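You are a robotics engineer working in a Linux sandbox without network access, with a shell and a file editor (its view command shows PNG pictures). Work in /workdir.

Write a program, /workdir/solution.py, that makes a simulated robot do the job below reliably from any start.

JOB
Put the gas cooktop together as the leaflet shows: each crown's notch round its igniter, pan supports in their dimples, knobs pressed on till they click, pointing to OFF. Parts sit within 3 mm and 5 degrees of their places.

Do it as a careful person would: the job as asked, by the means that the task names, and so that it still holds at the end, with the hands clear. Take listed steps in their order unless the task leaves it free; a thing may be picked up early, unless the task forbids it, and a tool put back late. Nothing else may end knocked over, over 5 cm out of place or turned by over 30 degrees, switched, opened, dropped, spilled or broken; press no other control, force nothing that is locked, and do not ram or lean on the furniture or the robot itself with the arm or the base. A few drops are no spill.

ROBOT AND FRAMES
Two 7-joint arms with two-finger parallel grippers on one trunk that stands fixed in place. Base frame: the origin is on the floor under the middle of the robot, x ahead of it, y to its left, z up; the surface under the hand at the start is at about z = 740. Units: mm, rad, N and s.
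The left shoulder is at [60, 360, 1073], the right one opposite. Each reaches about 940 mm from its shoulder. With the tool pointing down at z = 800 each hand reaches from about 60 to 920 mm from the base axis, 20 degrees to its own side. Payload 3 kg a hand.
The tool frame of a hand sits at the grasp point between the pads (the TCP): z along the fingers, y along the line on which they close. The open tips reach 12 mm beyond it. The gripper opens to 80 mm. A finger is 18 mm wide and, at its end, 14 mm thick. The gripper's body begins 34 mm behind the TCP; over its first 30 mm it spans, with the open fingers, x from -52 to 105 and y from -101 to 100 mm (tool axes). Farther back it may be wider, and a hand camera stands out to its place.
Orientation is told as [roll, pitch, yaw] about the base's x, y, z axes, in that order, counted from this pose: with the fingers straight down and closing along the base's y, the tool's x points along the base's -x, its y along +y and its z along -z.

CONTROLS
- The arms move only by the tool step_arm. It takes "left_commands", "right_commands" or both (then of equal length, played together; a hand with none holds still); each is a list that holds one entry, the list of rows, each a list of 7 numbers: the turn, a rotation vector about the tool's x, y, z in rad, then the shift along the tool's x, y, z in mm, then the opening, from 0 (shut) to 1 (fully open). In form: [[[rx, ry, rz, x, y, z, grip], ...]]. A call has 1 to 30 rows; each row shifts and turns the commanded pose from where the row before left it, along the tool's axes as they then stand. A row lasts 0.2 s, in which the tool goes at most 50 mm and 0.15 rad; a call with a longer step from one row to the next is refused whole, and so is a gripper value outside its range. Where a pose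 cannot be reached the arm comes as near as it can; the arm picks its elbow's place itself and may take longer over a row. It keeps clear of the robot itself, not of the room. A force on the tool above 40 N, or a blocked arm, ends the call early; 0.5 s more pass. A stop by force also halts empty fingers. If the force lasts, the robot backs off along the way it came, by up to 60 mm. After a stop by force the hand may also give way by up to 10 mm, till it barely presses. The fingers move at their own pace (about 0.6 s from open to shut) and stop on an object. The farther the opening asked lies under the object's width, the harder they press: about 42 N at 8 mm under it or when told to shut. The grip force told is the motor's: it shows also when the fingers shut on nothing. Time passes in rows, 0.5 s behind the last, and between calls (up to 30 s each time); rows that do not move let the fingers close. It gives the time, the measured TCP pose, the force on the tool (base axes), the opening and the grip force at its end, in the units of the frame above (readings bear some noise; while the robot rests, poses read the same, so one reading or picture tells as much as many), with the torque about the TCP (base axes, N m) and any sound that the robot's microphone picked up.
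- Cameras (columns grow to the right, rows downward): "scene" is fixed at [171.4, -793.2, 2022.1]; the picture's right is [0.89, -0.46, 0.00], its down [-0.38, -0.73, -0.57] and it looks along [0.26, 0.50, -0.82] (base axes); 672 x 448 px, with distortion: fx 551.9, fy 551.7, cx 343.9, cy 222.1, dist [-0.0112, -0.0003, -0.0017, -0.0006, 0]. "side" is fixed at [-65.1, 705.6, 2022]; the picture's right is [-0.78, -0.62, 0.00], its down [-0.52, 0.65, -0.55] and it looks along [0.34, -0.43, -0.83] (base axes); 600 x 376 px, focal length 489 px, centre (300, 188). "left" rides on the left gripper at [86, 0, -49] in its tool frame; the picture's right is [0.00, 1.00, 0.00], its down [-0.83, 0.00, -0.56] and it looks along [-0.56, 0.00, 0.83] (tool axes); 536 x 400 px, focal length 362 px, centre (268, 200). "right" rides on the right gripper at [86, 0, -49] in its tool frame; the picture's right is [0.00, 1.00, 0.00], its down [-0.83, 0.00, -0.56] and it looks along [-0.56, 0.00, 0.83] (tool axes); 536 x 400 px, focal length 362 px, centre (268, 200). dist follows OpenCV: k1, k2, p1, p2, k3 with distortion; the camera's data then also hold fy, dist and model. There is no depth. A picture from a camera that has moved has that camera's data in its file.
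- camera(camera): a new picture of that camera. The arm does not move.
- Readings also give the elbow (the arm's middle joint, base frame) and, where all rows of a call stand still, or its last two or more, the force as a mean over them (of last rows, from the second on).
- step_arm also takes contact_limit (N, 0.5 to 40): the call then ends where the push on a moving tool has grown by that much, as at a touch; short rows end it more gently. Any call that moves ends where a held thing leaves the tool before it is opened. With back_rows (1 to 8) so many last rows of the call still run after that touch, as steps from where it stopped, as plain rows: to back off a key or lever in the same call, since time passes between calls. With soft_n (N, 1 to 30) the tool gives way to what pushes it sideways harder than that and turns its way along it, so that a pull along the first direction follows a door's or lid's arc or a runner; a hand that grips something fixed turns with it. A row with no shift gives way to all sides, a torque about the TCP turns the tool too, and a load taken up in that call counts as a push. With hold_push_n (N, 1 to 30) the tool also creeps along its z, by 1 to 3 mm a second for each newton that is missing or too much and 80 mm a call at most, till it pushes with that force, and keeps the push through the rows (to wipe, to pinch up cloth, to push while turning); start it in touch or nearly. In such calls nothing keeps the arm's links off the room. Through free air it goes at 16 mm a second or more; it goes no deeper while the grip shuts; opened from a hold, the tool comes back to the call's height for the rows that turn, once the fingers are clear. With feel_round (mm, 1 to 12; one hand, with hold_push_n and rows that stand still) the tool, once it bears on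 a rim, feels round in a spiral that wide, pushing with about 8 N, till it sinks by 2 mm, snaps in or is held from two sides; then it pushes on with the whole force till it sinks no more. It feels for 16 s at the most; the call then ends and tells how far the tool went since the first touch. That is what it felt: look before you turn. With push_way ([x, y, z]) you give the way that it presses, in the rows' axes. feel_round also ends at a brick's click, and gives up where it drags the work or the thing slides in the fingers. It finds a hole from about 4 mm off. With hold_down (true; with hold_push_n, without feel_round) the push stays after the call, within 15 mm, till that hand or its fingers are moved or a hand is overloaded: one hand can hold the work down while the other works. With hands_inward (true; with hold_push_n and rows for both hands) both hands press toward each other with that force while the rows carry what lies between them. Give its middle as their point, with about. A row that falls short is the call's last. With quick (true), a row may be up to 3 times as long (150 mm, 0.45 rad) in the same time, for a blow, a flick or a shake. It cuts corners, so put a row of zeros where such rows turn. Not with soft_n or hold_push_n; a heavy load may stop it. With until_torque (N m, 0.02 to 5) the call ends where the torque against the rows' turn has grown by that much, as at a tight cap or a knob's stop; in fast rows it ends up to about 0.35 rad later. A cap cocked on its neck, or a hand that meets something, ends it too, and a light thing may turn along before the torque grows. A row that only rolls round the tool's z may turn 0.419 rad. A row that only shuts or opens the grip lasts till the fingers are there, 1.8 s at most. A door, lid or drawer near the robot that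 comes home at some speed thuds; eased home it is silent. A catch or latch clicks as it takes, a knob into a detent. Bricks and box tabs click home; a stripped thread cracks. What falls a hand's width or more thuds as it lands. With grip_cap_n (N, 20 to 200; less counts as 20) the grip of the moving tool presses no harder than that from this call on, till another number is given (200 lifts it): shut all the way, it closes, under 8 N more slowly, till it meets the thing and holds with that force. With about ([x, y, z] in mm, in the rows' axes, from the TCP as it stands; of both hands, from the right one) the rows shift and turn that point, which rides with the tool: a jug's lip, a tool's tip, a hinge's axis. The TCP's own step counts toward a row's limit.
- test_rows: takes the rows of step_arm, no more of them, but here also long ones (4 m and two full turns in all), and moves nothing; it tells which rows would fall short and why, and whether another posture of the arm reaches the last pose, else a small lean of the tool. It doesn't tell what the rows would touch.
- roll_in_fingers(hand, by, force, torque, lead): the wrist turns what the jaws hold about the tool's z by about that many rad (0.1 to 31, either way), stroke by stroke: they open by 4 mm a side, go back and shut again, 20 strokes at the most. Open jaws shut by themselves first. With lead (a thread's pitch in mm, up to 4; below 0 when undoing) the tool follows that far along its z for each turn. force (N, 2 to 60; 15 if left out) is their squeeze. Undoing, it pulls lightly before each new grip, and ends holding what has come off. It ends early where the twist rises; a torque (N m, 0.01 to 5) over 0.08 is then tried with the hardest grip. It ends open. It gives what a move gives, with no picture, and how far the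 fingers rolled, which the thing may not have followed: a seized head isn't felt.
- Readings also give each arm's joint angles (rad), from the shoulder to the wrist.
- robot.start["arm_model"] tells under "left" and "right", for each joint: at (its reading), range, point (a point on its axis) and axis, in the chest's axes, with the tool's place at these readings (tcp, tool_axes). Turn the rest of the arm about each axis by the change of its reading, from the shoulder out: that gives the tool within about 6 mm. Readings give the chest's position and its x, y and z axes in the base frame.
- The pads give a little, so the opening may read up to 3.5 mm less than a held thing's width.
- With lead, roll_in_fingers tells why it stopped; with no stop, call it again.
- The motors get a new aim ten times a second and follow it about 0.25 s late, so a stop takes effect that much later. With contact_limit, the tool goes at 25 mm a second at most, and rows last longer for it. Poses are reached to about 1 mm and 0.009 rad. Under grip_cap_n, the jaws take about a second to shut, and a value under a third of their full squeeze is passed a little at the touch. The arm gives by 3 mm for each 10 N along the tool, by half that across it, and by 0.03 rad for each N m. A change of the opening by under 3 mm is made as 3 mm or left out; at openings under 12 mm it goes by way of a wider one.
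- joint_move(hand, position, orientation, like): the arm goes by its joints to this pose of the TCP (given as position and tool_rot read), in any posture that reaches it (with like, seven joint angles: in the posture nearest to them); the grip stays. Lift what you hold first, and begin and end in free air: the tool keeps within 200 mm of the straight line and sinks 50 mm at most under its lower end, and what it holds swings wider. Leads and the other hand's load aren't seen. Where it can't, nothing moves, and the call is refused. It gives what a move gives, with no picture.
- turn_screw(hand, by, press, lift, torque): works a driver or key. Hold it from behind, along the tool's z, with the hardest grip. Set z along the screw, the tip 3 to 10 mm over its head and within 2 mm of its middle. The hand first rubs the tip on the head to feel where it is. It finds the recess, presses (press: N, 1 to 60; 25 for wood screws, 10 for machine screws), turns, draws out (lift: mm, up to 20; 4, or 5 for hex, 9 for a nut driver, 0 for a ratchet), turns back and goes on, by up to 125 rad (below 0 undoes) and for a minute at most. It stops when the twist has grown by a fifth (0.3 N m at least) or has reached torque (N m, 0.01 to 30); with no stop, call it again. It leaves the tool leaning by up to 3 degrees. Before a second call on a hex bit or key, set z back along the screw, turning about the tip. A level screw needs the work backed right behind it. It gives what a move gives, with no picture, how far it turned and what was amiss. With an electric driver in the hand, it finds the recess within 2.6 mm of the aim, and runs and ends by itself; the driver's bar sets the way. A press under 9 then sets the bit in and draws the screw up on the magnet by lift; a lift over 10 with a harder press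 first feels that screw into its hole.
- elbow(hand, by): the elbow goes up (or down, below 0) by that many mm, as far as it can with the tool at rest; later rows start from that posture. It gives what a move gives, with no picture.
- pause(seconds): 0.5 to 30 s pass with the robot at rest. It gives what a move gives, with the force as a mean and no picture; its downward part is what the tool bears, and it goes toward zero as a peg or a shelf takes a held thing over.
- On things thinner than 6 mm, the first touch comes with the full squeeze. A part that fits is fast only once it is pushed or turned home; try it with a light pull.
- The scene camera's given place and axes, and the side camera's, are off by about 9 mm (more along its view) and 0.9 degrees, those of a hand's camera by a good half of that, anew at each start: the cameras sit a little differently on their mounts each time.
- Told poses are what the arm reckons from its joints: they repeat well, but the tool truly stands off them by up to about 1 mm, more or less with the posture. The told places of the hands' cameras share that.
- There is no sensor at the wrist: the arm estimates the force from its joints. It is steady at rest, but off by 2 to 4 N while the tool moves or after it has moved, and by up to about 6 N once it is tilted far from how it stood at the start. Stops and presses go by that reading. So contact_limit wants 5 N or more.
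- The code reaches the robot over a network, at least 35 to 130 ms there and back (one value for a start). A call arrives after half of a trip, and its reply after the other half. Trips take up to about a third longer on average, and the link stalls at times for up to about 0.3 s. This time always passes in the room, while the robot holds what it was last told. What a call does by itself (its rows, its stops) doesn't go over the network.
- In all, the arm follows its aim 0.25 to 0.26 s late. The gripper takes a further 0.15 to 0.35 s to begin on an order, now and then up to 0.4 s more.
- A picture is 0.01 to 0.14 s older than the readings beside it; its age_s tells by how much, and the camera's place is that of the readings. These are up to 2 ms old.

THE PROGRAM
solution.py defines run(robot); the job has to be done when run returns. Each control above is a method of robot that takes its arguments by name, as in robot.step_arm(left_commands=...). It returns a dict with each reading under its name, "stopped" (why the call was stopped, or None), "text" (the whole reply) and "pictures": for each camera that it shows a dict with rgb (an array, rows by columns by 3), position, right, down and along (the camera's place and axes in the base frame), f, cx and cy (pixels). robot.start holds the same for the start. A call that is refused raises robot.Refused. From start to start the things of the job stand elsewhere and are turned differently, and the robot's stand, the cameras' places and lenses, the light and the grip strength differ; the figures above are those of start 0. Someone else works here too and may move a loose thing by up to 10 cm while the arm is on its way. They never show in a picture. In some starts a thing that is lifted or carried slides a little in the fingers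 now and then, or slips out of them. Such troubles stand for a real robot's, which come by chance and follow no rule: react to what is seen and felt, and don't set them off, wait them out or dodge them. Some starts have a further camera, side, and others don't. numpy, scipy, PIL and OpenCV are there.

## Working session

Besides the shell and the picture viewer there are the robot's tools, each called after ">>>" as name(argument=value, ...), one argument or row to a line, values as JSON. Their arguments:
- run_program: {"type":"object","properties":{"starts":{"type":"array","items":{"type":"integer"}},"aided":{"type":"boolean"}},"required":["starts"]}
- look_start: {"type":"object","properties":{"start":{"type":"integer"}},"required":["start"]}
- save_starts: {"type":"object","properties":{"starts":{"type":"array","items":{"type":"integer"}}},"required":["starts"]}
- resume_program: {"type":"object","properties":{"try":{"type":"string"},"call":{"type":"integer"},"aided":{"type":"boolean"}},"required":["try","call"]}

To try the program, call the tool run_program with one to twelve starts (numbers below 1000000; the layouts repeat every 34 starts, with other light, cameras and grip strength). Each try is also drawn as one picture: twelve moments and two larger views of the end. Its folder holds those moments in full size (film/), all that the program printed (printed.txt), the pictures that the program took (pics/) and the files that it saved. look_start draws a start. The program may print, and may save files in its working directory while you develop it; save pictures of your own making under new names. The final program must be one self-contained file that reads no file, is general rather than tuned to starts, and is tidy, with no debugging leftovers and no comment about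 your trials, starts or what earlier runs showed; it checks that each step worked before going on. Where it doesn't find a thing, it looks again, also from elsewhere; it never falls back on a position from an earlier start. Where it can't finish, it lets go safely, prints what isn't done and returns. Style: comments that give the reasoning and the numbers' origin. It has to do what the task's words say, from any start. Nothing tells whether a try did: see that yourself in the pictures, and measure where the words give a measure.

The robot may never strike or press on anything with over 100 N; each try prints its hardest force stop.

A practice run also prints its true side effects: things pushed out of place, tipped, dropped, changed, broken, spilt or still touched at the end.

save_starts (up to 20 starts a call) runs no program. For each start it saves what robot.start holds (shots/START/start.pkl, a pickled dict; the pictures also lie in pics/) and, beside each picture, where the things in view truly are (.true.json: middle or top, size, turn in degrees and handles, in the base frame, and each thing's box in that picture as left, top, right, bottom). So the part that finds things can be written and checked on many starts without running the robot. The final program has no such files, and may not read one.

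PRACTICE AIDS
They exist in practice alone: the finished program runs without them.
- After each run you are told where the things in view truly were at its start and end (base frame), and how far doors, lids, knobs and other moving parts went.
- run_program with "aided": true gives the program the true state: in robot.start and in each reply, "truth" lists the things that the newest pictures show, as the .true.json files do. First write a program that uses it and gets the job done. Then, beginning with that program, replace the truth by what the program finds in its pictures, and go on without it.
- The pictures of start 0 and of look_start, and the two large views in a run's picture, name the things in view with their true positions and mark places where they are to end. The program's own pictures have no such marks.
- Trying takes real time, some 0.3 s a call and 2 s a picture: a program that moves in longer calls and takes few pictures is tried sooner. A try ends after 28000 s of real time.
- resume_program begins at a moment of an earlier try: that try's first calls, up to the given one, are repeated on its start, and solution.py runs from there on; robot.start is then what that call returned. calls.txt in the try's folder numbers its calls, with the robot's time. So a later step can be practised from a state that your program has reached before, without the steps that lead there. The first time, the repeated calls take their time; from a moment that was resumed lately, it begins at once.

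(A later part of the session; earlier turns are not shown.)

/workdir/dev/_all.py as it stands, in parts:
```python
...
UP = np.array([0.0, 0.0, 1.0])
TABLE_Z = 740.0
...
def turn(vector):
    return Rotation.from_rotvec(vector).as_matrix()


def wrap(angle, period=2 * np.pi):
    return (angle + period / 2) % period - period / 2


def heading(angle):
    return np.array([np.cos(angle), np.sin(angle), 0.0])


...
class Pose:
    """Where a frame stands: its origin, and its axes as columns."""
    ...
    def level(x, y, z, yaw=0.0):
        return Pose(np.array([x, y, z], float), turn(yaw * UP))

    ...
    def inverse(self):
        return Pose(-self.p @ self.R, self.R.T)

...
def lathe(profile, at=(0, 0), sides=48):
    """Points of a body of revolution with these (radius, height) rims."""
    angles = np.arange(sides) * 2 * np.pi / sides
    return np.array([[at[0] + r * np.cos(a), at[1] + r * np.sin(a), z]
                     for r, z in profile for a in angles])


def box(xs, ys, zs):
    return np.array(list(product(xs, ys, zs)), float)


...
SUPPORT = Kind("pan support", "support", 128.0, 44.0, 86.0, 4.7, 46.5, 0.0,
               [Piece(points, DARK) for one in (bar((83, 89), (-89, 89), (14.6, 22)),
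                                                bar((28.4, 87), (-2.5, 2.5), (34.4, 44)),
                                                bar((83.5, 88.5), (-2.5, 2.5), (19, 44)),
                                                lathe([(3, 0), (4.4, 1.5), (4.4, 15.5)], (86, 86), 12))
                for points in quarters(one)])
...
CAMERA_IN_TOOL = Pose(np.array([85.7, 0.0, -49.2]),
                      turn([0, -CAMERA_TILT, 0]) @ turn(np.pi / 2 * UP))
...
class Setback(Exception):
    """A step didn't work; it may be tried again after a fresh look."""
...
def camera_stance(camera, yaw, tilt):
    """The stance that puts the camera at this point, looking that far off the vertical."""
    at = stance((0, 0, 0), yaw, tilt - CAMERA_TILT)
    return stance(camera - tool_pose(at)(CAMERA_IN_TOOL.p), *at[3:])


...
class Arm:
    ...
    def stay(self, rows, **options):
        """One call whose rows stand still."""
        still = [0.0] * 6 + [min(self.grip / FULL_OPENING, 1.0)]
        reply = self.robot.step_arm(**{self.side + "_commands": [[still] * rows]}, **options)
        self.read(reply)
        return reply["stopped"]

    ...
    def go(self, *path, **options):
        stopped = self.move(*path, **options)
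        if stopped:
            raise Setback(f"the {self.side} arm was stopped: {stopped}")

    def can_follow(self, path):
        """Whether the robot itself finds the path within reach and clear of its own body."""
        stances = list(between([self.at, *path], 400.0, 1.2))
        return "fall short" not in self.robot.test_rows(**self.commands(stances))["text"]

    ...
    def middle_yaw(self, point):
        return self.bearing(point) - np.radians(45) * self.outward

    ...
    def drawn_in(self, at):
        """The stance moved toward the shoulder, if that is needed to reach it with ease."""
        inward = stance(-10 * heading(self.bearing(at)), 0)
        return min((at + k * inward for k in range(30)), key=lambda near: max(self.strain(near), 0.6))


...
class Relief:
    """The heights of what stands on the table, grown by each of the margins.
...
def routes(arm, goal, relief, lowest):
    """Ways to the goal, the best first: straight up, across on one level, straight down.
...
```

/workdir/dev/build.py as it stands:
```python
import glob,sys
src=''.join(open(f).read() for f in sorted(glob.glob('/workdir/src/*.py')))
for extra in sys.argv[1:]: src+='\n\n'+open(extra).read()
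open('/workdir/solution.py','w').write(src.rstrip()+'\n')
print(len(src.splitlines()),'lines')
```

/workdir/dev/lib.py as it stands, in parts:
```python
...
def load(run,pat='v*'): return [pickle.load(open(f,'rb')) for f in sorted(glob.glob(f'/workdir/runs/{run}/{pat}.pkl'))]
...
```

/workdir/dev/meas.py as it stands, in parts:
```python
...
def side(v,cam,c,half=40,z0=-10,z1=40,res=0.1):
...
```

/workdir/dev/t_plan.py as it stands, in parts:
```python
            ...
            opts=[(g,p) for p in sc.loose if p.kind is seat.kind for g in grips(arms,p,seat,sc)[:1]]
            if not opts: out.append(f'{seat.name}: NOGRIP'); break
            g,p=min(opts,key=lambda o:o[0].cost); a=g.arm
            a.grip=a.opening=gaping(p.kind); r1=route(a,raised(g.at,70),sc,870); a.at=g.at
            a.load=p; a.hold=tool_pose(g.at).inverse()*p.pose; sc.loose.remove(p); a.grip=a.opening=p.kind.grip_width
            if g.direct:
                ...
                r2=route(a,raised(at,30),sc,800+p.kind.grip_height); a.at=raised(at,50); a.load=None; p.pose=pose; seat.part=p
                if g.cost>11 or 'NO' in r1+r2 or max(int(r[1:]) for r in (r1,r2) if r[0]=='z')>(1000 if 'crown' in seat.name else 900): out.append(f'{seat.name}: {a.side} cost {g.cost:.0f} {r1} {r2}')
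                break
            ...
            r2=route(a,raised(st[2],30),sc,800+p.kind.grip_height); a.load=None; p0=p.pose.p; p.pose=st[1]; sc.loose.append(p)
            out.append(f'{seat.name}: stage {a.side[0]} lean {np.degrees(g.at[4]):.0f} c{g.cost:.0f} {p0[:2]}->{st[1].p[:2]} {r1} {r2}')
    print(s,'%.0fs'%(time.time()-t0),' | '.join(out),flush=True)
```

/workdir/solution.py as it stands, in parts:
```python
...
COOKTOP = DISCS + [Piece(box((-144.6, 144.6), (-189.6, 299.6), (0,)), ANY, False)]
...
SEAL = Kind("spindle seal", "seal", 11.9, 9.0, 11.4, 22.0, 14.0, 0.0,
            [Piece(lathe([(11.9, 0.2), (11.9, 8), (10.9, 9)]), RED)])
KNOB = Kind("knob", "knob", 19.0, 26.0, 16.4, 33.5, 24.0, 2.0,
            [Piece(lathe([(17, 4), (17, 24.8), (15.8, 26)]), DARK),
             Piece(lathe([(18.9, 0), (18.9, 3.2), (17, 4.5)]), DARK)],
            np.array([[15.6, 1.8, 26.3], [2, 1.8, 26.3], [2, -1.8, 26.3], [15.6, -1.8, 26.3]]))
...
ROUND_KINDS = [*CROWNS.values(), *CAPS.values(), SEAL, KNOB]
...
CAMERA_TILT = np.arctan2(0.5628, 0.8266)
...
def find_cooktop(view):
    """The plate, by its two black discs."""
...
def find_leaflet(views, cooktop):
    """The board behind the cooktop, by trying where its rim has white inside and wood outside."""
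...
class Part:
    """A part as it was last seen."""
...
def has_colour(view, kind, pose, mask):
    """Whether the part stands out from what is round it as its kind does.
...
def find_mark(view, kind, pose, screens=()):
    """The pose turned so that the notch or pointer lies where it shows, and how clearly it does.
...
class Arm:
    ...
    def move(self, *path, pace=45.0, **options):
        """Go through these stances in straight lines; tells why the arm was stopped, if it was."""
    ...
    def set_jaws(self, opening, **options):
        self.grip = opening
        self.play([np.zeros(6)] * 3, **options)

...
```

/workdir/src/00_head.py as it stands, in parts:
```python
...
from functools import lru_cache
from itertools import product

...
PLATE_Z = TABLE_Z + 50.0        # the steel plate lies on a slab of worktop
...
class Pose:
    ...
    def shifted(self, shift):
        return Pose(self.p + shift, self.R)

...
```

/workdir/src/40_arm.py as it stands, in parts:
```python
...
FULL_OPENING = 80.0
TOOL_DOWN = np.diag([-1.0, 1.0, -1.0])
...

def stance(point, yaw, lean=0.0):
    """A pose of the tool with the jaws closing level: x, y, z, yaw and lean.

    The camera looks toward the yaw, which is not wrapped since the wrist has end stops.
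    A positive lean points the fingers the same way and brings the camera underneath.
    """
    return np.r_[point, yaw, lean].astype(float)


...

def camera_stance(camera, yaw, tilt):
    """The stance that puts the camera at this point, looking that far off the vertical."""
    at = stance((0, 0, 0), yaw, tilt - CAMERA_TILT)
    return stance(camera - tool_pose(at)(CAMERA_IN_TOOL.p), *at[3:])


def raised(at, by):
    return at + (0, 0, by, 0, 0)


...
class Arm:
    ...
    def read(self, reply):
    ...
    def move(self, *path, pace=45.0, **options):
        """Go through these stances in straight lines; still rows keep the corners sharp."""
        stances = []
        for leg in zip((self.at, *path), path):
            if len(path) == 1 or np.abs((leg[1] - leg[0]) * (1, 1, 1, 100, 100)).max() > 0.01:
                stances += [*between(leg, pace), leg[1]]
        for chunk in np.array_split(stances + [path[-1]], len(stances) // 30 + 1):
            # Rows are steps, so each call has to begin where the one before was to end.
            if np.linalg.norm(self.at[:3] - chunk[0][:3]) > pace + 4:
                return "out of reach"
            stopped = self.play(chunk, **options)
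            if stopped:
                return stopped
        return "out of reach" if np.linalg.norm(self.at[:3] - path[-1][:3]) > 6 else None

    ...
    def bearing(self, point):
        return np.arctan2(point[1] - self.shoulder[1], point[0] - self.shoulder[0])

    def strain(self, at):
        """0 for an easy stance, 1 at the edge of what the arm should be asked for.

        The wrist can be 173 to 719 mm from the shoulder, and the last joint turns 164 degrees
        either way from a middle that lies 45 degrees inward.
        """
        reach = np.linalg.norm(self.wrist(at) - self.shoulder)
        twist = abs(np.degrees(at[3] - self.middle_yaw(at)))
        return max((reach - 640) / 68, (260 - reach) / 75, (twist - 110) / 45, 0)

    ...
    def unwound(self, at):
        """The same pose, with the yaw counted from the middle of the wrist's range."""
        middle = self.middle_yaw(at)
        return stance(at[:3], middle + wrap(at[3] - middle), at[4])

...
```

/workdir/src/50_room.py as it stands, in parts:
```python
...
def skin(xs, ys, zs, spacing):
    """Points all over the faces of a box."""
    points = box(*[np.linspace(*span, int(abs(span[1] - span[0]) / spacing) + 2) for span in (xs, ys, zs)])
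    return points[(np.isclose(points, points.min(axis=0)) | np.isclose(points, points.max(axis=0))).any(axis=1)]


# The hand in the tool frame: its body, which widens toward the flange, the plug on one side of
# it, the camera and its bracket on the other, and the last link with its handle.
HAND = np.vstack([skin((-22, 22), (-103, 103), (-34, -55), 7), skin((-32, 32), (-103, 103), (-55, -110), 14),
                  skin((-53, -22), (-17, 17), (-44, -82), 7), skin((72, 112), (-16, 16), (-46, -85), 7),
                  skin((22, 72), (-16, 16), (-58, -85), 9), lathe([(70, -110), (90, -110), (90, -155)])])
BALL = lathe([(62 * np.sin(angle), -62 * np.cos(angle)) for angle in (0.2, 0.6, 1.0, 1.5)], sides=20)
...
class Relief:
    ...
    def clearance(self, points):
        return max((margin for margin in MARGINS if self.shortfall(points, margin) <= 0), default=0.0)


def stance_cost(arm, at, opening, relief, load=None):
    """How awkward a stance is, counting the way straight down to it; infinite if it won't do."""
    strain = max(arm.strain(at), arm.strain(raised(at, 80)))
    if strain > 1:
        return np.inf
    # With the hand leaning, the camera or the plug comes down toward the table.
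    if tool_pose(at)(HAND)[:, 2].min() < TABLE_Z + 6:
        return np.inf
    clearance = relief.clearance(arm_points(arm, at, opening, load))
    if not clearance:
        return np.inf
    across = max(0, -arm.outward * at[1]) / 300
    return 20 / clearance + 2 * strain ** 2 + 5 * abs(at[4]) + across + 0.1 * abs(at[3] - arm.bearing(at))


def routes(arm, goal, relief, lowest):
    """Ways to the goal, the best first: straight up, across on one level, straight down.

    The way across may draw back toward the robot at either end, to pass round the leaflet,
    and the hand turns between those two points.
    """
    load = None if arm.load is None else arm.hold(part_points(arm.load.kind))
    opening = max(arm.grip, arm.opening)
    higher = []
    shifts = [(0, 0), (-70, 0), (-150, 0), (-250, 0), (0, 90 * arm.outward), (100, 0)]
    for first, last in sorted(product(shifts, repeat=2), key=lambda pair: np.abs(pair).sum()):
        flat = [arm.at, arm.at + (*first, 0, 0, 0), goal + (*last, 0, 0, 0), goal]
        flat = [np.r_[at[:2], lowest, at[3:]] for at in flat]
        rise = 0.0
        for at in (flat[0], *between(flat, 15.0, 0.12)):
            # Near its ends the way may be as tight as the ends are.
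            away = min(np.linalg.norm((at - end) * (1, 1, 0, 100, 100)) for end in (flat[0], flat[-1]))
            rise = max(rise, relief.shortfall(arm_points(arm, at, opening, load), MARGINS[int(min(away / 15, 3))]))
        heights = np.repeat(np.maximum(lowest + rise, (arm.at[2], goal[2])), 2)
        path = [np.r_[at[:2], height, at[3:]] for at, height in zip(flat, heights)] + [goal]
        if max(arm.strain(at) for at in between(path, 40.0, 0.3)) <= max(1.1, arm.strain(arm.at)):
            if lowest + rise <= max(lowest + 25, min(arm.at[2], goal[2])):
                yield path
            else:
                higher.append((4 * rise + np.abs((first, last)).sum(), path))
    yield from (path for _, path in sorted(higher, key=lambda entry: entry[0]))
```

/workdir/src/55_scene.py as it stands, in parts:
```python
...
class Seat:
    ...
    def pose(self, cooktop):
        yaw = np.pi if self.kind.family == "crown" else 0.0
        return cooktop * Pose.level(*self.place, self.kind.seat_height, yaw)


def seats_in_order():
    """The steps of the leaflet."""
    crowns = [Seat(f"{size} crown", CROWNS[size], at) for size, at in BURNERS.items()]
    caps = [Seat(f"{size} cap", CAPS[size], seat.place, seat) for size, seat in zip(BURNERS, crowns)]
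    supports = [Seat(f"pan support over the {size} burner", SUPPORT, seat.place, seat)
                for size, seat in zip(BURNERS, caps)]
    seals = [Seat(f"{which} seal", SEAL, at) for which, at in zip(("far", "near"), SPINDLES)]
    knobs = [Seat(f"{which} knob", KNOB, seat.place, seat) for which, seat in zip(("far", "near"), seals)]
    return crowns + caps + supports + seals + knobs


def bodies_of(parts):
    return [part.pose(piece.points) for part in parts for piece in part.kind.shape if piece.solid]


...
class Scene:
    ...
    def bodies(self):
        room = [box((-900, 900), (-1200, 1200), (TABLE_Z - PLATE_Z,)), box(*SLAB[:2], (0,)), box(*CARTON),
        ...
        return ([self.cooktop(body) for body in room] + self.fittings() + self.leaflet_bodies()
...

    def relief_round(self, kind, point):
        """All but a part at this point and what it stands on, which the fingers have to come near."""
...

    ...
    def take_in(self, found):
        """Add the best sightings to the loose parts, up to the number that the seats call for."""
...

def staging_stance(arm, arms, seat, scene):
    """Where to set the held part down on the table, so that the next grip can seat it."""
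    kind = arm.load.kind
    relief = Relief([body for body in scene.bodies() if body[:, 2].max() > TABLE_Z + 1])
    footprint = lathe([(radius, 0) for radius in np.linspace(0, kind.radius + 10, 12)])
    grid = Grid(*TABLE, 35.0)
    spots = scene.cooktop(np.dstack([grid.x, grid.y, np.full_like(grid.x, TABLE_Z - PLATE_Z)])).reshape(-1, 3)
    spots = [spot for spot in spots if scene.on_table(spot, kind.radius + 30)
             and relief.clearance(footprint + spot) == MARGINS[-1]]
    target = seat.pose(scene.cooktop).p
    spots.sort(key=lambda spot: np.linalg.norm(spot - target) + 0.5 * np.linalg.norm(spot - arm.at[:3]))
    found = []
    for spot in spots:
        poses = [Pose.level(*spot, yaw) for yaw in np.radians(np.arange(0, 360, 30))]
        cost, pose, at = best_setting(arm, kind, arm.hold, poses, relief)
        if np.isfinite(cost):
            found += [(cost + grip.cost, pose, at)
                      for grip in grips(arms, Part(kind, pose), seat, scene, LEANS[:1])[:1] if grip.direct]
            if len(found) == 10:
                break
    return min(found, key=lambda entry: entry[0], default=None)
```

View /workdir/v/m.png

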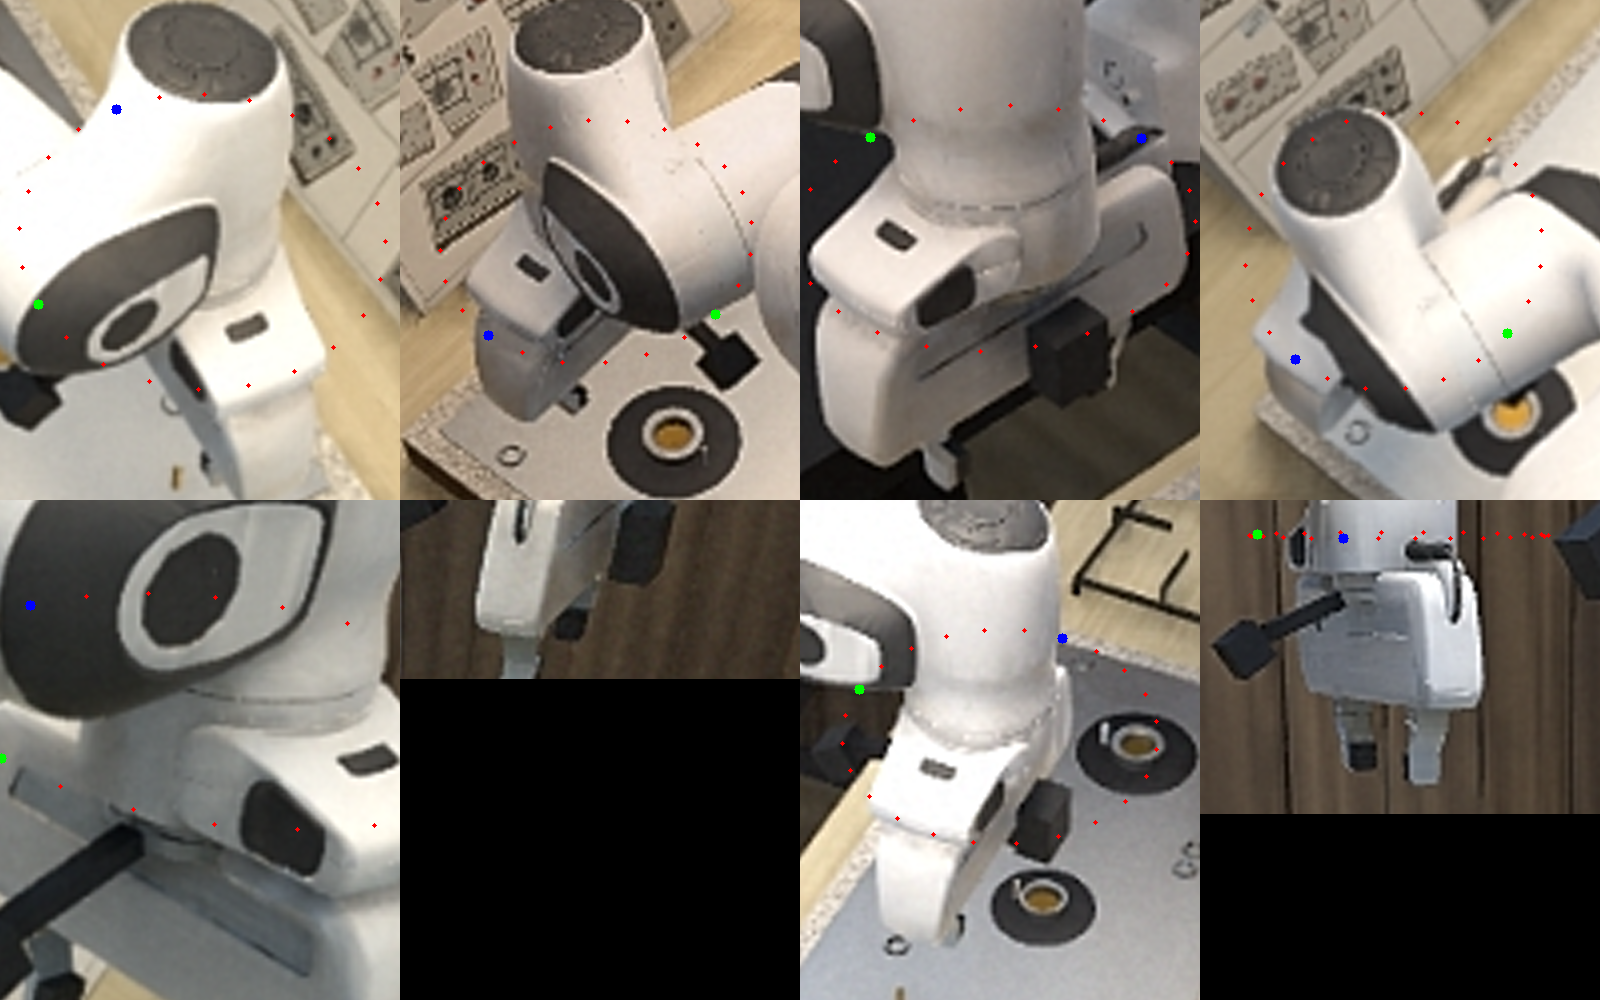

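```bash
cd /workdir && python - <<'E'
p='src/40_arm.py'; s=open(p).read()
old=s[s.index("def stance(point"):s.index("def camera_stance")]
new='''def stance(point, yaw, lean=0.0, roll=0.0):
    """A pose of the tool as x, y, z, yaw, lean and roll.

    The camera looks toward the yaw, which is not wrapped since the wrist has end stops.
    A positive lean points the fingers the same way and brings the camera underneath.
    Without roll the jaws close on the level.
    """
    return np.array([*point, yaw, lean, roll], float)


def tool_pose(at):
    return Pose(at[:3], Rotation.from_euler("xyz", (at[5], -at[4], at[3])).as_matrix() @ TOOL_DOWN)


def stance_of(tool, near_yaw):
    roll, pitch, yaw = Rotation.from_matrix(tool.R @ TOOL_DOWN).as_euler("xyz")
    return stance(tool.p, near_yaw + wrap(yaw - near_yaw), -pitch, roll)


def apart(one, other):
    """How far two stances are apart, with turns counted as arcs of 100 mm radius."""
    return np.linalg.norm((one - other) * (1, 1, 1, 100, 100, 100))


'''
s=s.replace(old,new)
s=s.replace("return at + (0, 0, by, 0, 0)","return at + stance(by * UP, 0)")
s=s.replace("np.abs((leg[1] - leg[0]) * (1, 1, 1, 100, 100)).max() > 0.01","apart(*leg) > 0.01")
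s=s.replace("middle + wrap(at[3] - middle), at[4])","middle + wrap(at[3] - middle), *at[4:])")
s=s.replace("(reach - 640) / 68","(reach - 640) / 75")
open(p,'w').write(s)

p='src/50_room.py'; s=open(p).read()
s=s.replace("lathe([(70, -110), (90, -110), (90, -155)])])","skin((-38, 38), (-92, 92), (-108, -155), 19),\n                  lathe([(48, z) for z in range(-105, -300, -20)], sides=16)])")
s=s.replace("and the last link with its handle","and the last link with the handle that lies along the body")
s=s.replace("arm.at + (*first, 0, 0, 0), goal + (*last, 0, 0, 0)","arm.at + stance((*first, 0), 0), goal + stance((*last, 0), 0)")
s=s.replace("away = min(np.linalg.norm((at - end) * (1, 1, 0, 100, 100)) for end in (flat[0], flat[-1]))","away = min(apart(at, flat[0]), apart(at, flat[-1]))")
s=s.replace("return 20 / clearance + 2 * strain ** 2 + 5 * abs(at[4]) + across + 0.1 * abs(at[3] - arm.bearing(at))","return (20 / clearance + 3 * strain ** 4 + 5 * abs(at[4]) + 30 * abs(at[5]) + across\n            + 0.1 * abs(at[3] - arm.bearing(at)))")
s=s.replace("max(1.1, arm.strain(arm.at))","max(1.03, arm.strain(arm.at))")
s=s.replace('''    strain = max(arm.strain(at), arm.strain(raised(at, 80)))
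    if strain > 1:
        return np.inf
    # With the hand leaning, the camera or the plug comes down toward the table.
    if tool_pose(at)(HAND)[:, 2].min() < TABLE_Z + 6:
        return np.inf
''','''    strain = arm.strain(at)
    # With the hand leaning, the camera or the plug comes down toward the table.
    if strain > 1 or arm.strain(raised(at, 80)) > 1 or tool_pose(at)(HAND)[:, 2].min() < TABLE_Z + 6:
        return np.inf
''')
open(p,'w').write(s)

p='src/55_scene.py'; s=open(p).read()
old=s[s.index("LEANS = "):s.index("def staging_stance")]
new='''# Leans end where the camera or the plug would touch the table.
LEANS = np.radians([0, 8, -8, 16, -16, 23, -24, -32, -40, -45])
BAR_GRIP = 39.0     # from a support's middle: as near to it as the pads fit on a bar
DETOUR = 12.0       # the cost of setting a part down and taking it anew


@dataclass
class Grip:
    cost: float
    arm: Arm
    at: np.ndarray
    direct: bool                # the part can go to its seat in this grip


def gaping(kind):
    """The opening with which the fingers go round a part."""
    return min(kind.grip_width + 16, FULL_OPENING)


def grip_stances(arm, part, lean, roll, step):
    kind = part.kind
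    if kind is SUPPORT:
        spots = [(BAR_GRIP * heading(k * np.pi / 2), k * np.pi / 2 + about) for k in range(4) for about in (0, np.pi)]
    else:
        spots = [(np.zeros(3), yaw) for yaw in np.radians(np.arange(0, 360, step))]
    # A slanting hand keeps the middle of its pads over the spot, and its lowest corner at the
    # height that it has upright.  That corner may come down further beside a tall part.
    tips = box((-9, 9), (-gaping(kind) / 2 - 15, gaping(kind) / 2 + 15), (12.5,))
    tip_height = min(kind.grip_height - 12.5, 2.5) if roll else kind.grip_height - 12.5
    slanted = tool_pose(stance((0, 0, 0), 0, lean, roll))
    offset = np.r_[-slanted((0, 0, 3.5))[:2], tip_height - slanted(tips)[:, 2].min()]
    for point, yaw in spots:
        yaw += part.pose.yaw
        yield arm.unwound(stance(part.pose(point) + turn(yaw * UP) @ offset, yaw, lean, roll))


def stance_holding(arm, hold, pose):
    """The stance that brings a part, held like this, to this pose."""
    return arm.unwound(stance_of(pose * hold.inverse(), 0.0))


def like_poses(kind, pose):
    """The poses in which a part of this kind sits just as well."""
    count = {"crown": 1, "knob": 1, "support": 4}.get(kind.family, 18)
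    return [pose * Pose.level(0, 0, 0, k * 2 * np.pi / count) for k in range(count)]


def best_setting(arm, kind, hold, poses, relief):
    """The cost, the pose and the stance of the easiest way to set a held part down."""
    stances = [stance_holding(arm, hold, pose) for pose in poses]
    costs = [stance_cost(arm, at, gaping(kind), relief) for at in stances]
    best = int(np.argmin(costs))
    return costs[best], poses[best], stances[best]


def in_sight(at, part, relief):
    """Whether nothing stands between the hand's camera and a round part."""
    sight = np.linspace(tool_pose(at)(CAMERA_IN_TOOL.p), part.pose.p + part.kind.height / 2 * UP, 40)
    return part.kind is SUPPORT or relief.clearance(sight) > 0


def grips(arms, part, seat, scene, slanting=True):
    """The ways to take a part, the best first.  A slanting grip serves only to fetch it nearer."""
    kind = part.kind
    poses = like_poses(kind, seat.pose(scene.cooktop))
    relief, seat_relief = (scene.relief_round(kind, pose.p) for pose in (part.pose, poses[0]))
    # With roll, the higher pad has to reach down to the part's side still.
    rolls = np.radians({"knob": (8, 16), "crown": (5, 9), "seal": (5,)}.get(kind.family, ()))
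    rounds = [([(0.0, 0.0)], 10), (product(LEANS, [0.0]), 5), (product(LEANS, [*rolls, *-rolls]), 5)]
    found, setting_cost = [], {}
    for slants, step in rounds[:3 if slanting else 1]:
        for (lean, roll), arm in product(slants, arms):
            for at in grip_stances(arm, part, lean, roll, step):
                cost = stance_cost(arm, at, gaping(kind), relief)
                if np.isinf(cost) or not in_sight(raised(at, 130), part, relief):
                    continue
                cost += 0 if in_sight(at, part, relief) else 3
                # An arm that is already there shouldn't change its mind for a trifle.
                cost += min(apart(raised(at, arm.at[2] - at[2]), arm.at) / 25, 2)
                hold = tool_pose(at).inverse() * part.pose
                if arm not in setting_cost or len(poses) < 5:
                    setting_cost[arm] = best_setting(arm, kind, hold, poses, seat_relief)[0] if step == 10 else np.inf
                setting = np.inf if lean or roll else setting_cost[arm]
                if kind.family == "crown":
                    # On the far side the notch is out of the picture; near a pad it makes the grip
                    # less sure, and the pad would meet the igniter.
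                    cost += 2 * (hold.R[0, 0] < 0) + 4 * (abs(hold.R[1, 0]) > 0.85)
                    setting = np.inf if abs(hold.R[1, 0]) > 0.85 else setting
                found.append(Grip(cost + min(setting, DETOUR), arm, at, setting < DETOUR))
        if any(grip.cost < DETOUR + 11 for grip in found):
            break
    return sorted(found, key=lambda grip: grip.cost)


'''
s=s.replace(old,new)
s=s.replace("seat, scene, LEANS[:1])","seat, scene, slanting=False)")
open(p,'w').write(s)
p='dev/t_plan.py'; s=open(p).read()
s=s.replace("a.hold=tool_pose(g.at).inverse()*p.pose;","a.hold=tool_pose(stance(g.at[:3],*g.at[3:5])).inverse()*p.pose;").replace("lean {np.degrees(g.at[4]):.0f}","{np.degrees(g.at[3:]).round()}")
s=s.replace("if not opts: out.append(f'{seat.name}: NOGRIP'); break","if not opts: out.append(f'{seat.name}: NOGRIP'); break").replace("{p0[:2]}->{st[1].p[:2]} {r1} {r2}","{r1} {r2}")
open(p,'w').write(s)
E
(python dev/t_plan.py $(seq 0 16) > /tmp/a.txt &  python dev/t_plan.py $(seq 17 33) > /tmp/b.txt; wait); cat /tmp/a.txt /tmp/b.txt | sed 's/pan support over the//g; s/ z870//g; s/stage //g'
```

```text
0 4s near knob: r [178. -40.   0.] c21 z824
1 4s near knob: r [53. 23.  0.] c18 z823
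2 9s small crown: r [101.   8.   0.] c21 z900 z820 | near seal: NOGRIP | near knob: r [69. 23.  0.] c18 z823
3 3s 
4 7s small crown: r [-10.   8.   0.] c17 z900 z820 |  small burner: left cost 11 z875 z892 | near knob: r [64. 23.  0.] c17 z827
5 11s near seal: r [ 9. -8.  5.] c24 z821 | far knob: r [82. 23.  0.] c18 z823 | near knob: r [182. -40.   0.] c20 z892 z831
6 8s near seal: r [-1. 23.  0.] c18 z814 | near knob: r [59. 23. -8.] c25 z826
7 5s large crown: l [-69.   0.   0.] c20 z900 z820 | near seal: r [51. 23.  0.] c23 z814
8 4s near seal: r [50. 23.  0.] c19 z814
9 5s small cap: r [ 1. 23.  0.] c17 z815 | near seal: right cost 12 z834
10 5s near seal: r [ 2. -8.  0.] c22 z824
11 5s large crown: l [-115.    0.    0.] c22 z900 z820 | near knob: r [29. 23.  0.] c19 z823
12 4s near seal: r [45. 23.  0.] c21 z814
13 3s 
14 6s near knob: r [77. 23. -8.] c24 z823
15 3s 
16 5s near seal: r [-8. 16.  0.] c17 z814 | near knob: r [-14.  16.   0.] c17 z823
17 6s small crown: r [99.  0.  0.] c22 z900 z822 | near knob: r [ 9. 23.  0.] c18 z823
18 4s near knob: r [-5. 16.  0.] c17 z823
19 4s near knob: r [35. 16.  0.] c17 z823
20 3s 
21 5s near seal: r [68. 23. -5.] c23 z814
22 5s small crown: r [179.   0.   0.] c22 z900 z822 | near seal: r [ 2. 23.  0.] c18 z814
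23 5s near seal: r [109.  23.   0.] c20 z818
24 4s near seal: right cost 11 z834 | near knob: r [-7. 23.  0.] c18 z823
25 6s small crown: r [183. -32.   0.] c19 z900 z820 | near seal: r [62. 16.  0.] c17 z814
26 9s far seal: r [180.  16.   0.] c18 z886 z836 | near seal: r [70. 23.  0.] c20 z818 | near knob: r [ 9. 16.  0.] c17 z823
27 5s near seal: r [ 6. -8.  0.] c22 z837
28 6s small crown: r [77.  0.  0.] c22 z900 z820 | near knob: r [ 3. 16.  0.] c17 z823
29 5s large cap: l [-163.  -32.    0.] c19 z815 | far seal: right cost 11 z886 z834 | near seal: r [189. -40.   0.] c21 z814
30 6s near seal: NOGRIP
31 3s  small burner: right cost 11 z875 z873
32 2s 
33 6s near knob: r [-75. -16.   8.] c24 z984 z823
```

```bash
cd /workdir
cat > src/60_job.py <<'E'
# ---------------------------------------------------------------------------- the job

TRAVEL_Z = 870.0        # of an empty hand, whose tips then clear a seated pan support
SURVEY_Z = 1270.0       # of the camera, which then takes in 780 by 580 mm of the table
# How far over its seat a part is lined up: 5 mm or more above the cup, spindle or dimple.
HOVER = {"crown": 20.0, "cap": 14.0, "support": 15.0, "seal": 31.0, "knob": 30.0}


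class Job:
    def __init__(self, robot):
        self.arms = [Arm(robot, "right"), Arm(robot, "left")]
        self.scene = None
        self.searches = 0

    # ------------------------------------------------------------------------ getting about

    def parking(self, arm):
        """High at the arm's own side; the left one has to stay short of the wall."""
        if arm.side == "right":
            return stance((340, -600, 1060), 0)
        return stance((340, 420 if self.scene is None else np.clip(self.scene.cooktop.p[1] + 560, 420, 680), 1060), 0)

    def travel(self, arm, goal):
        for other in self.arms:
            if other is not arm and apart(other.at, self.parking(other)) > 20:
                self.find_way(other, self.parking(other))
        self.find_way(arm, goal)

    def find_way(self, arm, goal):
        if self.scene is None:
            return arm.go(goal)     # both ends are higher than anything on the table
        if arm.load:
            # Carried just over the plate, a part that slips out doesn't fall far.
            lowest = PLATE_Z + 12 + arm.load.kind.grip_height
        else:
            lowest = TRAVEL_Z if apart(arm.at, goal) > 40 else min(arm.at[2], goal[2])
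        for path in islice(routes(arm, goal, Relief(self.scene.bodies()), lowest), 10):
            if arm.can_follow(path):
                return arm.go(*path, pace=30.0 if arm.load else 45.0)
        raise Setback(f"the {arm.side} arm finds no free way")

    # ------------------------------------------------------------------------ looking round

    def look_from(self, arm, x, y, tilt):
        y = np.clip(y, arm.shoulder[1] - 260, arm.shoulder[1] + 260)
        self.travel(arm, camera_stance(np.array([x, y, SURVEY_Z]), 0.0, np.radians(tilt)))
        return arm.look()

    def overview(self, arm, shift=(0, 0)):
        """Four views of the arm's half of the table."""
        one, other = self.scene.cooktop.p[1] + np.array((-90, -430) if arm.side == "right" else (250, 560))
        for x, y, tilt in ((400, one, 5), (400, other, 5), (590, other, 20), (590, one, 20)):
            yield self.look_from(arm, x + shift[0], y + shift[1], tilt)

    def calibrate(self, arm, views):
        aim = self.scene.cooktop((0, -50, 0) if arm.side == "right" else (0, 170, 0))
        views = list(views)
        for height, twist in ((190, -60), (110, -80), (60, 0), (110, 80)):
            yaw = arm.middle_yaw(aim) - arm.outward * np.radians(twist)
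            ahead = (height - CAMERA_IN_TOOL.p[2]) * np.tan(CAMERA_TILT) - CAMERA_IN_TOOL.p[0]
            self.travel(arm, arm.drawn_in(stance(aim + height * UP - ahead * heading(yaw), yaw)))
            views.append(arm.look())
        arm.mount, fit = calibrate(views, arm.mount, self.scene.cooktop)
        if fit.match < 0.4:
            raise Setback(f"the {arm.side} camera's pictures of the plate don't agree")
        self.scene.cooktop = Pose.level(*fit.pose.p[:2], PLATE_Z, fit.pose.yaw)

    def survey(self):
        for (x, tilt), arm in product(((400, 5), (560, 15), (300, 10)), self.arms):
            fit = find_cooktop(self.look_from(arm, x, 300 if arm.side == "left" else -100, tilt))
            if fit:
                self.scene = Scene(Pose.level(*fit.pose.p[:2], PLATE_Z, fit.pose.yaw))
                break
        else:
            raise Setback("the cooktop wasn't found")
        views = []
        for arm in sorted(self.arms, key=lambda other: other is not arm):
            views += self.overview(arm)
            self.calibrate(arm, views[-4:])
        fit = find_leaflet(views[2:4] + views[6:], self.scene.cooktop)
        self.scene.leaflet = fit and fit.pose
        self.scene.take_in([part for view in views for part in self.sightings(view, [*ROUND_KINDS, SUPPORT])])

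    def sightings(self, view, kinds):
        along = view.camera.R[:, 2]
        return self.scene.sightings(view, kinds, view.camera.p + along * (TABLE_Z - view.camera.p[2]) / along[2], 420)

    def search(self, kind):
        """Look over the table again, each time from somewhat other places."""
        self.searches += 1
        shift = 50 * heading(2.4 * self.searches)
        for arm in sorted(self.arms, key=lambda arm: -apart(arm.at, self.parking(arm))):
            for view in self.overview(arm, shift):
                self.scene.take_in(self.sightings(view, [kind]))
                if any(part.kind is kind for part in self.scene.loose):
                    return
        raise Setback(f"no {kind.name} was found")

    # ------------------------------------------------------------------------ taking a part

    def refit(self, view, part, reach):
        """Where the view shows a loose part, within reach (mm) of where it was; or None."""
        kind, pose = part.kind, part.pose
        fit = fit_shape([view], kind.shape, pose, (reach, reach, 0.3, 0, 0, 0.05 * (kind is SUPPORT)), reach)
        if fit.match < 0.5 or fit.count < 30 or not (kind is SUPPORT or has_colour(view, kind, fit.pose, None)):
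            return None
        if kind.mark is None:
            return fit.pose
        pose, clarity = find_mark(view, kind, fit.pose)
        pose = pose if clarity > 1.5 else fit.pose
        return fit_shape([view], kind.marked_shape, pose, (1, 1, 0.3, 0, 0, 0.05), 1).pose

    def watch(self, arm, part):
        """Look at the part below the hand; tells whether it lies still where it was thought to."""
        view = arm.look()
        before, pose = part.pose, self.refit(view, part, 6)
        if pose:
            part.pose = pose
            return np.linalg.norm(pose.p - before.p) < 3
        # Someone may have moved it.  From higher up, the camera takes in 10 cm all round.
        self.scene.loose.remove(part)
        self.travel(arm, arm.drawn_in(camera_stance(before.p + 300 * UP, arm.at[3], np.radians(8))))
        self.scene.take_in(self.scene.sightings(arm.look(), [part.kind], before.p, 200))
        return False

    def choose(self, seat):
        if not any(part.kind is seat.kind for part in self.scene.loose):
            self.search(seat.kind)
        options = [(grip, part) for part in self.scene.loose if part.kind is seat.kind
                   for grip in grips(self.arms, part, seat, self.scene)[:1]]
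        if not options:
            raise Setback(f"no hand can get at the {seat.kind.name}")
        return min(options, key=lambda option: option[0].cost)

    def take(self, seat):
        """Close a hand on a part for this seat."""
        still = None
        for _ in range(10):
            grip, part = self.choose(seat)
            arm, relief = grip.arm, self.scene.relief_round(part.kind, part.pose.p)
            above = next(at for at in (raised(grip.at, by) for by in (70, 100, 130)) if in_sight(at, part, relief))
            if part is not still or apart(arm.at, above) > 25:
                self.travel(arm, above)
                arm.set_jaws(gaping(part.kind))
                still = part if self.watch(arm, part) else None
            elif self.close_on(arm, part, grip.at, in_sight(grip.at, part, relief)):
                return grip
            else:
                still = None
        raise Setback(f"the {seat.kind.name} couldn't be gripped")

    def close_on(self, arm, part, at, visible):
        above = raised(at, arm.at[2] - at[2])
        arm.go(above)
        arm.move(at, pace=5.0, contact_limit=8)
        pose = self.refit(arm.look(), part, 3) if visible else part.pose
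        if arm.at[2] < at[2] + 2.5 and pose and np.linalg.norm(pose.p - part.pose.p) < 3:
            at = at + stance((pose.p - part.pose.p) * (1, 1, 0), 0)
            part.pose = pose
            if apart(arm.at, at) > 1:
                arm.move(at, pace=5.0, contact_limit=8)
            arm.set_jaws(0)
            if abs(arm.opening - part.kind.grip_width) < 3.5:
                # The pads draw the part into their middle, and square it to themselves.
                arm.hold = tool_pose(stance(arm.at[:3], *arm.at[3:5])).inverse() * part.pose
                if part.kind is not SUPPORT:
                    arm.hold.p[1] = 0
                arm.load = part
                self.scene.loose.remove(part)
                return True
            arm.set_jaws(gaping(part.kind))
        arm.go(raised(arm.at, above[2] - arm.at[2]))
        return False

    # ------------------------------------------------------------------------ setting it down

    def check_hold(self, arm, view):
        """Measure anew how the part sits in the fingers."""
        kind = arm.load.kind
        if arm.opening < kind.grip_width - 4:
            raise Setback(f"the {kind.name} slipped out")
        turning = 0.03 if kind.mark is not None or kind is SUPPORT else 0
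        frame = Pose(view.tool((0, 0, 3.5)), view.tool.R)
        fit = fit_shape([view], kind.marked_shape, view.tool * arm.hold, (1.5, 0.5, 0.7, 0, 0.01, turning), 3, frame)
        if fit.match < 0.4:
            raise Setback(f"the {kind.name} has shifted in the fingers")
        arm.hold = view.tool.inverse() * fit.pose

    def let_go(self, arm):
        part = arm.load
        part.pose = arm.tool * arm.hold
        arm.set_jaws(gaping(part.kind))
        arm.load = None
        arm.go(raised(arm.at, 55), pace=15.0)
        return part

    def set_aside(self, arm, seat):
        """Put the part on a free spot of the table, from which it can be taken to its seat."""
        staging = staging_stance(arm, self.arms, seat, self.scene)
        if staging is None:
            raise Setback("there is no room on the table")
        _, pose, at = staging
        self.travel(arm, raised(at, 20))
        self.check_hold(arm, arm.look())
        arm.move(raised(stance_holding(arm, arm.hold, pose), -4), pace=3.0, contact_limit=6)
        part = self.let_go(arm)
        part.pose = Pose.level(*part.pose.p[:2], TABLE_Z, part.pose.yaw)
        self.scene.loose.append(part)

    def plate_in(self, view, parts):
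        """The cooktop as this view has it, which takes out what the arm's posture adds."""
        frame = Pose(view.tool.p * (1, 1, 0) + PLATE_Z * UP, np.eye(3))
        fit = fit_shape([view], COOKTOP, self.scene.cooktop, (1.5, 1.5, 0.5, 0, 0, 0.003), 2.5, frame,
                        bodies_of(self.scene.seated + parts))
        return fit.pose if fit.match > 0.4 and fit.count > 30 else self.scene.cooktop

    def line_up(self, arm, seat):
        """Bring the part over its seat; gives the stance that puts it home."""
        kind, home = seat.kind, seat.pose(self.scene.cooktop)
        cost, pose, at = best_setting(arm, kind, arm.hold, like_poses(kind, home),
                                      self.scene.relief_round(kind, home.p))
        if np.isinf(cost):
            raise Setback(f"the {kind.name} can't be seated in this grip")
        on_plate = self.scene.cooktop.inverse() * pose
        self.travel(arm, raised(at, HOVER[kind.family] + 6))
        for _ in range(4):
            view = arm.look()
            self.check_hold(arm, view)
            plate = self.plate_in(view, [Part(kind, view.tool * arm.hold)])
            at = stance_holding(arm, arm.hold, plate * on_plate)
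            off = apart(raised(at, arm.at[2] - at[2]), arm.at)
            arm.go(raised(at, HOVER[kind.family]))
            if off < 1.5:
                break
        return at

    def put_home(self, arm, seat):
        kind = seat.kind
        at = self.line_up(arm, seat)
        arm.heard = ""
        arm.move(raised(at, -3), pace=2.5, contact_limit=6)
        if arm.at[2] > at[2] + 3:
            arm.stay(10, hold_push_n=6, feel_round=4)
        if arm.at[2] > at[2] + 4:
            arm.go(raised(arm.at, at[2] + HOVER[kind.family] - arm.at[2]), pace=10.0)
            raise Setback(f"the {kind.name} doesn't go in")
        if kind is SEAL:
            arm.move(raised(arm.at, -8), pace=1.0, contact_limit=14)
        if kind is KNOB:
            for push in (30, 36):
                if "snap" not in arm.heard:
                    arm.move(raised(arm.at, -16), pace=1.0, contact_limit=push)
        part = self.let_go(arm)
        self.inspect(arm, seat, part)

    def inspect(self, arm, seat, part):
        kind = seat.kind
        view = arm.look()
        plate = self.plate_in(view, [part])
        home = min(like_poses(kind, seat.pose(plate)), key=lambda pose: abs(wrap(pose.yaw - part.pose.yaw)))
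        turning = 0.05 if kind.mark is not None or kind is SUPPORT else 0
        fit = fit_shape([view], kind.marked_shape, home, (1, 1, 2, 0.02, 0.02, turning), 3)
        error = home.inverse() * fit.pose
        part.pose = fit.pose
        self.last_error = (fit, error)
        seat.part = part

    def install(self, seat):
        for _ in range(3):
            grip = self.take(seat)
            if grip.direct:
                return self.put_home(grip.arm, seat)
            self.set_aside(grip.arm, seat)
        raise Setback(f"the {seat.kind.name} can't be brought to its seat")

    def recover(self, seat):
        for arm in self.arms:
            if arm.load and arm.opening > arm.load.kind.grip_width - 4:
                self.set_aside(arm, seat)
            elif arm.load:
                self.let_go(arm)

    def run(self):
        for arm in self.arms:
            arm.go(raised(arm.at, 1060 - arm.at[2]))
        self.survey()
        for seat in self.scene.seats:
            for _ in range(3):
                if seat.part or (seat.below and not seat.below.part):
                    break
                try:
                    self.install(seat)
                except Setback as setback:
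                    print(f"{seat.name}: {setback}")
                    self.recover(seat)
        for arm in self.arms:
            self.find_way(arm, self.parking(arm))
        print("not done:", [seat.name for seat in self.scene.seats if not seat.part])


def run(robot):
    Job(robot).run()
E
sed -i 's/^from itertools import product/from itertools import islice, product/' src/00_head.py
cat > dev/trace.py <<'E'
# ---- development tracing (not part of the final program)
import pickle as _pk, time as _t, sys as _sys, traceback as _tb
_LOG=open('trace.txt','w'); _N=[0]; _T=[0.0]; _TRUTH=[None]
def _log(*a): print('%5.0f'%_T[0],*a,file=_LOG,flush=True)
def _r(x,n=1): return np.round(np.asarray(x,float),n).tolist()
def _pp(P): return '%s rpy%s'%(_r(P.p),_r(Rotation.from_matrix(P.R).as_euler('xyz',degrees=True)))
def _who():
    f=_sys._getframe(2)
    while f and not (isinstance(f.f_locals.get('self'),Job) and f.f_code.co_name not in('find_way','travel','w')): f=f.f_back
    return f.f_code.co_name if f else '?'
class _Robot:
    def __init__(s,r): s.r=r; s.start=r.start; s.Refused=r.Refused; s.calls=0
    def step_arm(s,**k):
        r=s.r.step_arm(**k); s.calls+=1; _T[0]=r['time']; side='left' if 'left_commands' in k else 'right'
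        o={a:b for a,b in k.items() if 'commands' not in a}
        _log(' #%d'%s.calls,_who(),side[0],len(k[side+'_commands'][0]),o or '',r[side+'_position'],_r(np.degrees(r[side+'_tool_rot'])),'f',r[side+'_force'],'w',r[side+'_gripper_width'],r.get('heard',''),(r['stopped'] or '')[:130])
        return r
    def test_rows(s,**k):
        r=s.r.test_rows(**k); s.calls+=1
        if 'fall short' in r['text']: _log('  test_rows',r['text'][:300])
        return r
    def camera(s,**k):
        r=s.r.camera(**k); s.calls+=1; s.pic=r['pictures'][k['camera']]; _TRUTH[0]=r.get('truth'); return r
    def __getattr__(s,n): return getattr(s.r,n)
_look=Arm.look
def look(self):
    v=_look(self); _N[0]+=1; w=_who(); v.n=_N[0]
    _pk.dump(dict(pic=self.robot.pic,p=self.tool.p,w=self.opening,mount=self.mount,side=self.side,truth=_TRUTH[0],who=w,load=self.load and self.load.kind.name,hold=self.load and (self.hold.p,self.hold.R),
        ck=_JOB[0].scene and (_JOB[0].scene.cooktop.p,_JOB[0].scene.cooktop.yaw),seated=[(p.kind.name,p.pose.p,p.pose.R) for p in _JOB[0].scene.seated] if _JOB[0].scene else [],loose=[(p.kind.name,p.pose.p,p.pose.R) for p in _JOB[0].scene.loose] if _JOB[0].scene else []),open('v%03d.pkl'%_N[0],'wb'))
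    _log(' LOOK v%03d'%_N[0],w); return v
Arm.look=look
_fit=fit_shape
def fit_shape(views,shape,pose,*a,**k):
    f=_fit(views,shape,pose,*a,**k); w=_sys._getframe(1).f_code.co_name
    if not w.startswith('find'): _log('    fit',w,'m%.2f n%d'%(f.match,f.count),'d',_pp(Pose(f.pose.p-pose.p,f.pose.R@pose.R.T)),'->',_r(f.pose.p),_r(np.degrees(f.pose.yaw)))
    return f
def _wrap(name,after):
    fn=getattr(Job,name)
    def w(self,*a,**k):
        r=fn(self,*a,**k); after(self,r,*a); return r
    setattr(Job,name,w)
def _true(kind,p):
    c=[t for t in _TRUTH[0] or [] if kind.family in t['name'] and np.hypot(*(np.array(t['centre'][:2])-p[:2]))<30]
    return [(t['centre'],t['yaw'],t['tilt'],t['foot_top_z']) for t in c]
_wrap('calibrate',lambda s,r,arm,v:_log('CAL',arm.side,_r(arm.mount[:3]),_r(arm.mount[3:],4),_pp(s.scene.cooktop)))
_wrap('survey',lambda s,r:_log('SURVEY leaflet',s.scene.leaflet and _pp(s.scene.leaflet),*['\n      %s %s %.0f m%.2f'%(p.kind.name,_r(p.pose.p[:2],0),np.degrees(p.pose.yaw),p.match) for p in s.scene.loose]))
_wrap('choose',lambda s,r,seat:_log('CHOOSE',seat.name,r[0].arm.side,'c%.1f'%r[0].cost,_r(r[0].at[:3]),_r(np.degrees(r[0].at[3:])),'direct' if r[0].direct else 'STAGE'))
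_wrap('check_hold',lambda s,r,arm,v:_log('    hold',_r(arm.hold.p),'part',_pp(v.tool*arm.hold),_true(arm.load.kind,v.tool.p)))
_wrap('inspect',lambda s,r,arm,seat,part:_log('SEATED',seat.name,*([_pp(s.last_error[1])] if hasattr(s,'last_error') else []),_true(seat.kind,part.pose.p)))
_JOB=[None]; _print=print
def run(robot):
    global print
    def print(*a,**k):
        _print(*a,**k)
        if 'file' not in k: _log('PRINT',*a)
    t=_t.time(); R=_Robot(robot); _JOB[0]=Job(R)
    try: _JOB[0].run()
    except Exception: print(_tb.format_exc()[-700:])
    _print('time %.0f real %.0f cpu %.0f calls %d pics %d'%(_T[0],_t.time()-t,_t.process_time(),R.calls,_N[0]))
E
python dev/build.py dev/trace.py && python -c "import ast;ast.parse(open('solution.py').read())"
```

```text
1492 lines
```

>>> run_program(
  starts=[1],
  aided=true,
)

```text
start 1: the program ran to its end; ended at 85 s after 189 calls; force stops 0; side effects: none; picture: runs/015_start1/film.png
truly, at the start (base frame, mm): large burner crown middle [647.0, 366.0, 751.0], turned 107.0 degrees; large burner cap middle [712.0, 493.0, 746.0], turned 80.0 degrees; pan support middle [490.0, 450.0, 762.0], turned -88.0 degrees; spindle seal middle [667.0, -519.0, 744.0], turned 164.0 degrees; small burner crown middle [707.0, -287.0, 751.0], turned -140.0 degrees; small burner cap middle [792.0, -351.0, 746.0], turned 173.0 degrees; pan support middle [442.0, -349.0, 762.0], turned 178.0 degrees; spindle seal middle [573.0, -300.0, 744.0], turned 50.0 degrees; cooktop knob middle [865.0, -341.0, 753.0], turned -7.0 degrees; cooktop knob middle [673.0, -375.0, 753.0], turned 4.0 degrees; leaflet middle [897.0, -56.0, 873.0], turned -92.0 degrees
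truly, at the end (base frame, mm): large burner crown middle [647.0, 366.0, 751.0], turned 107.0 degrees; large burner cap middle [712.0, 493.0, 746.0], turned 80.0 degrees; pan support middle [490.0, 450.0, 762.0], turned -88.0 degrees; spindle seal middle [667.0, -519.0, 744.0], turned 164.0 degrees; small burner crown middle [707.0, -287.0, 751.0], turned -140.0 degrees; small burner cap middle [792.0, -351.0, 746.0], turned 173.0 degrees; pan support middle [442.0, -349.0, 762.0], turned 178.0 degrees; spindle seal middle [573.0, -300.0, 744.0], turned 50.0 degrees; cooktop knob middle [865.0, -341.0, 753.0], turned -7.0 degrees; cooktop knob middle [673.0, -375.0, 753.0], turned 4.0 degrees; leaflet middle [897.0, -56.0, 873.0], turned -92.0 degrees
large crown: the left arm finds no free way
large crown: the left arm finds no free way
large crown: the left arm finds no free way
small crown: the left arm finds no free way
small crown: the left arm finds no free way
small crown: the left arm finds no free way
far seal: the left arm finds no free way
far seal: the left arm finds no free way
far seal: the left arm finds no free way
near seal: the left arm finds no free way
near seal: the left arm finds no free way
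near seal: the left arm finds no free way
Traceback (most recent call last):
  File "solution.py", line 1490, in run
    try: _JOB[0].run()
         ~~~~~~~~~~~^^
  File "solution.py", line 1426, in run
    self.find_way(arm, self.parking(arm))
    ~~~~~~~~~~~~~^^^^^^^^^^^^^^^^^^^^^^^^
  File "solution.py", line 1169, in find_way
    raise Setback(f"the {arm.side} arm finds no free way")
<run_path>.Setback: the left arm finds no free way

time 85 real 116 cpu 26 calls 189 pics 17
```

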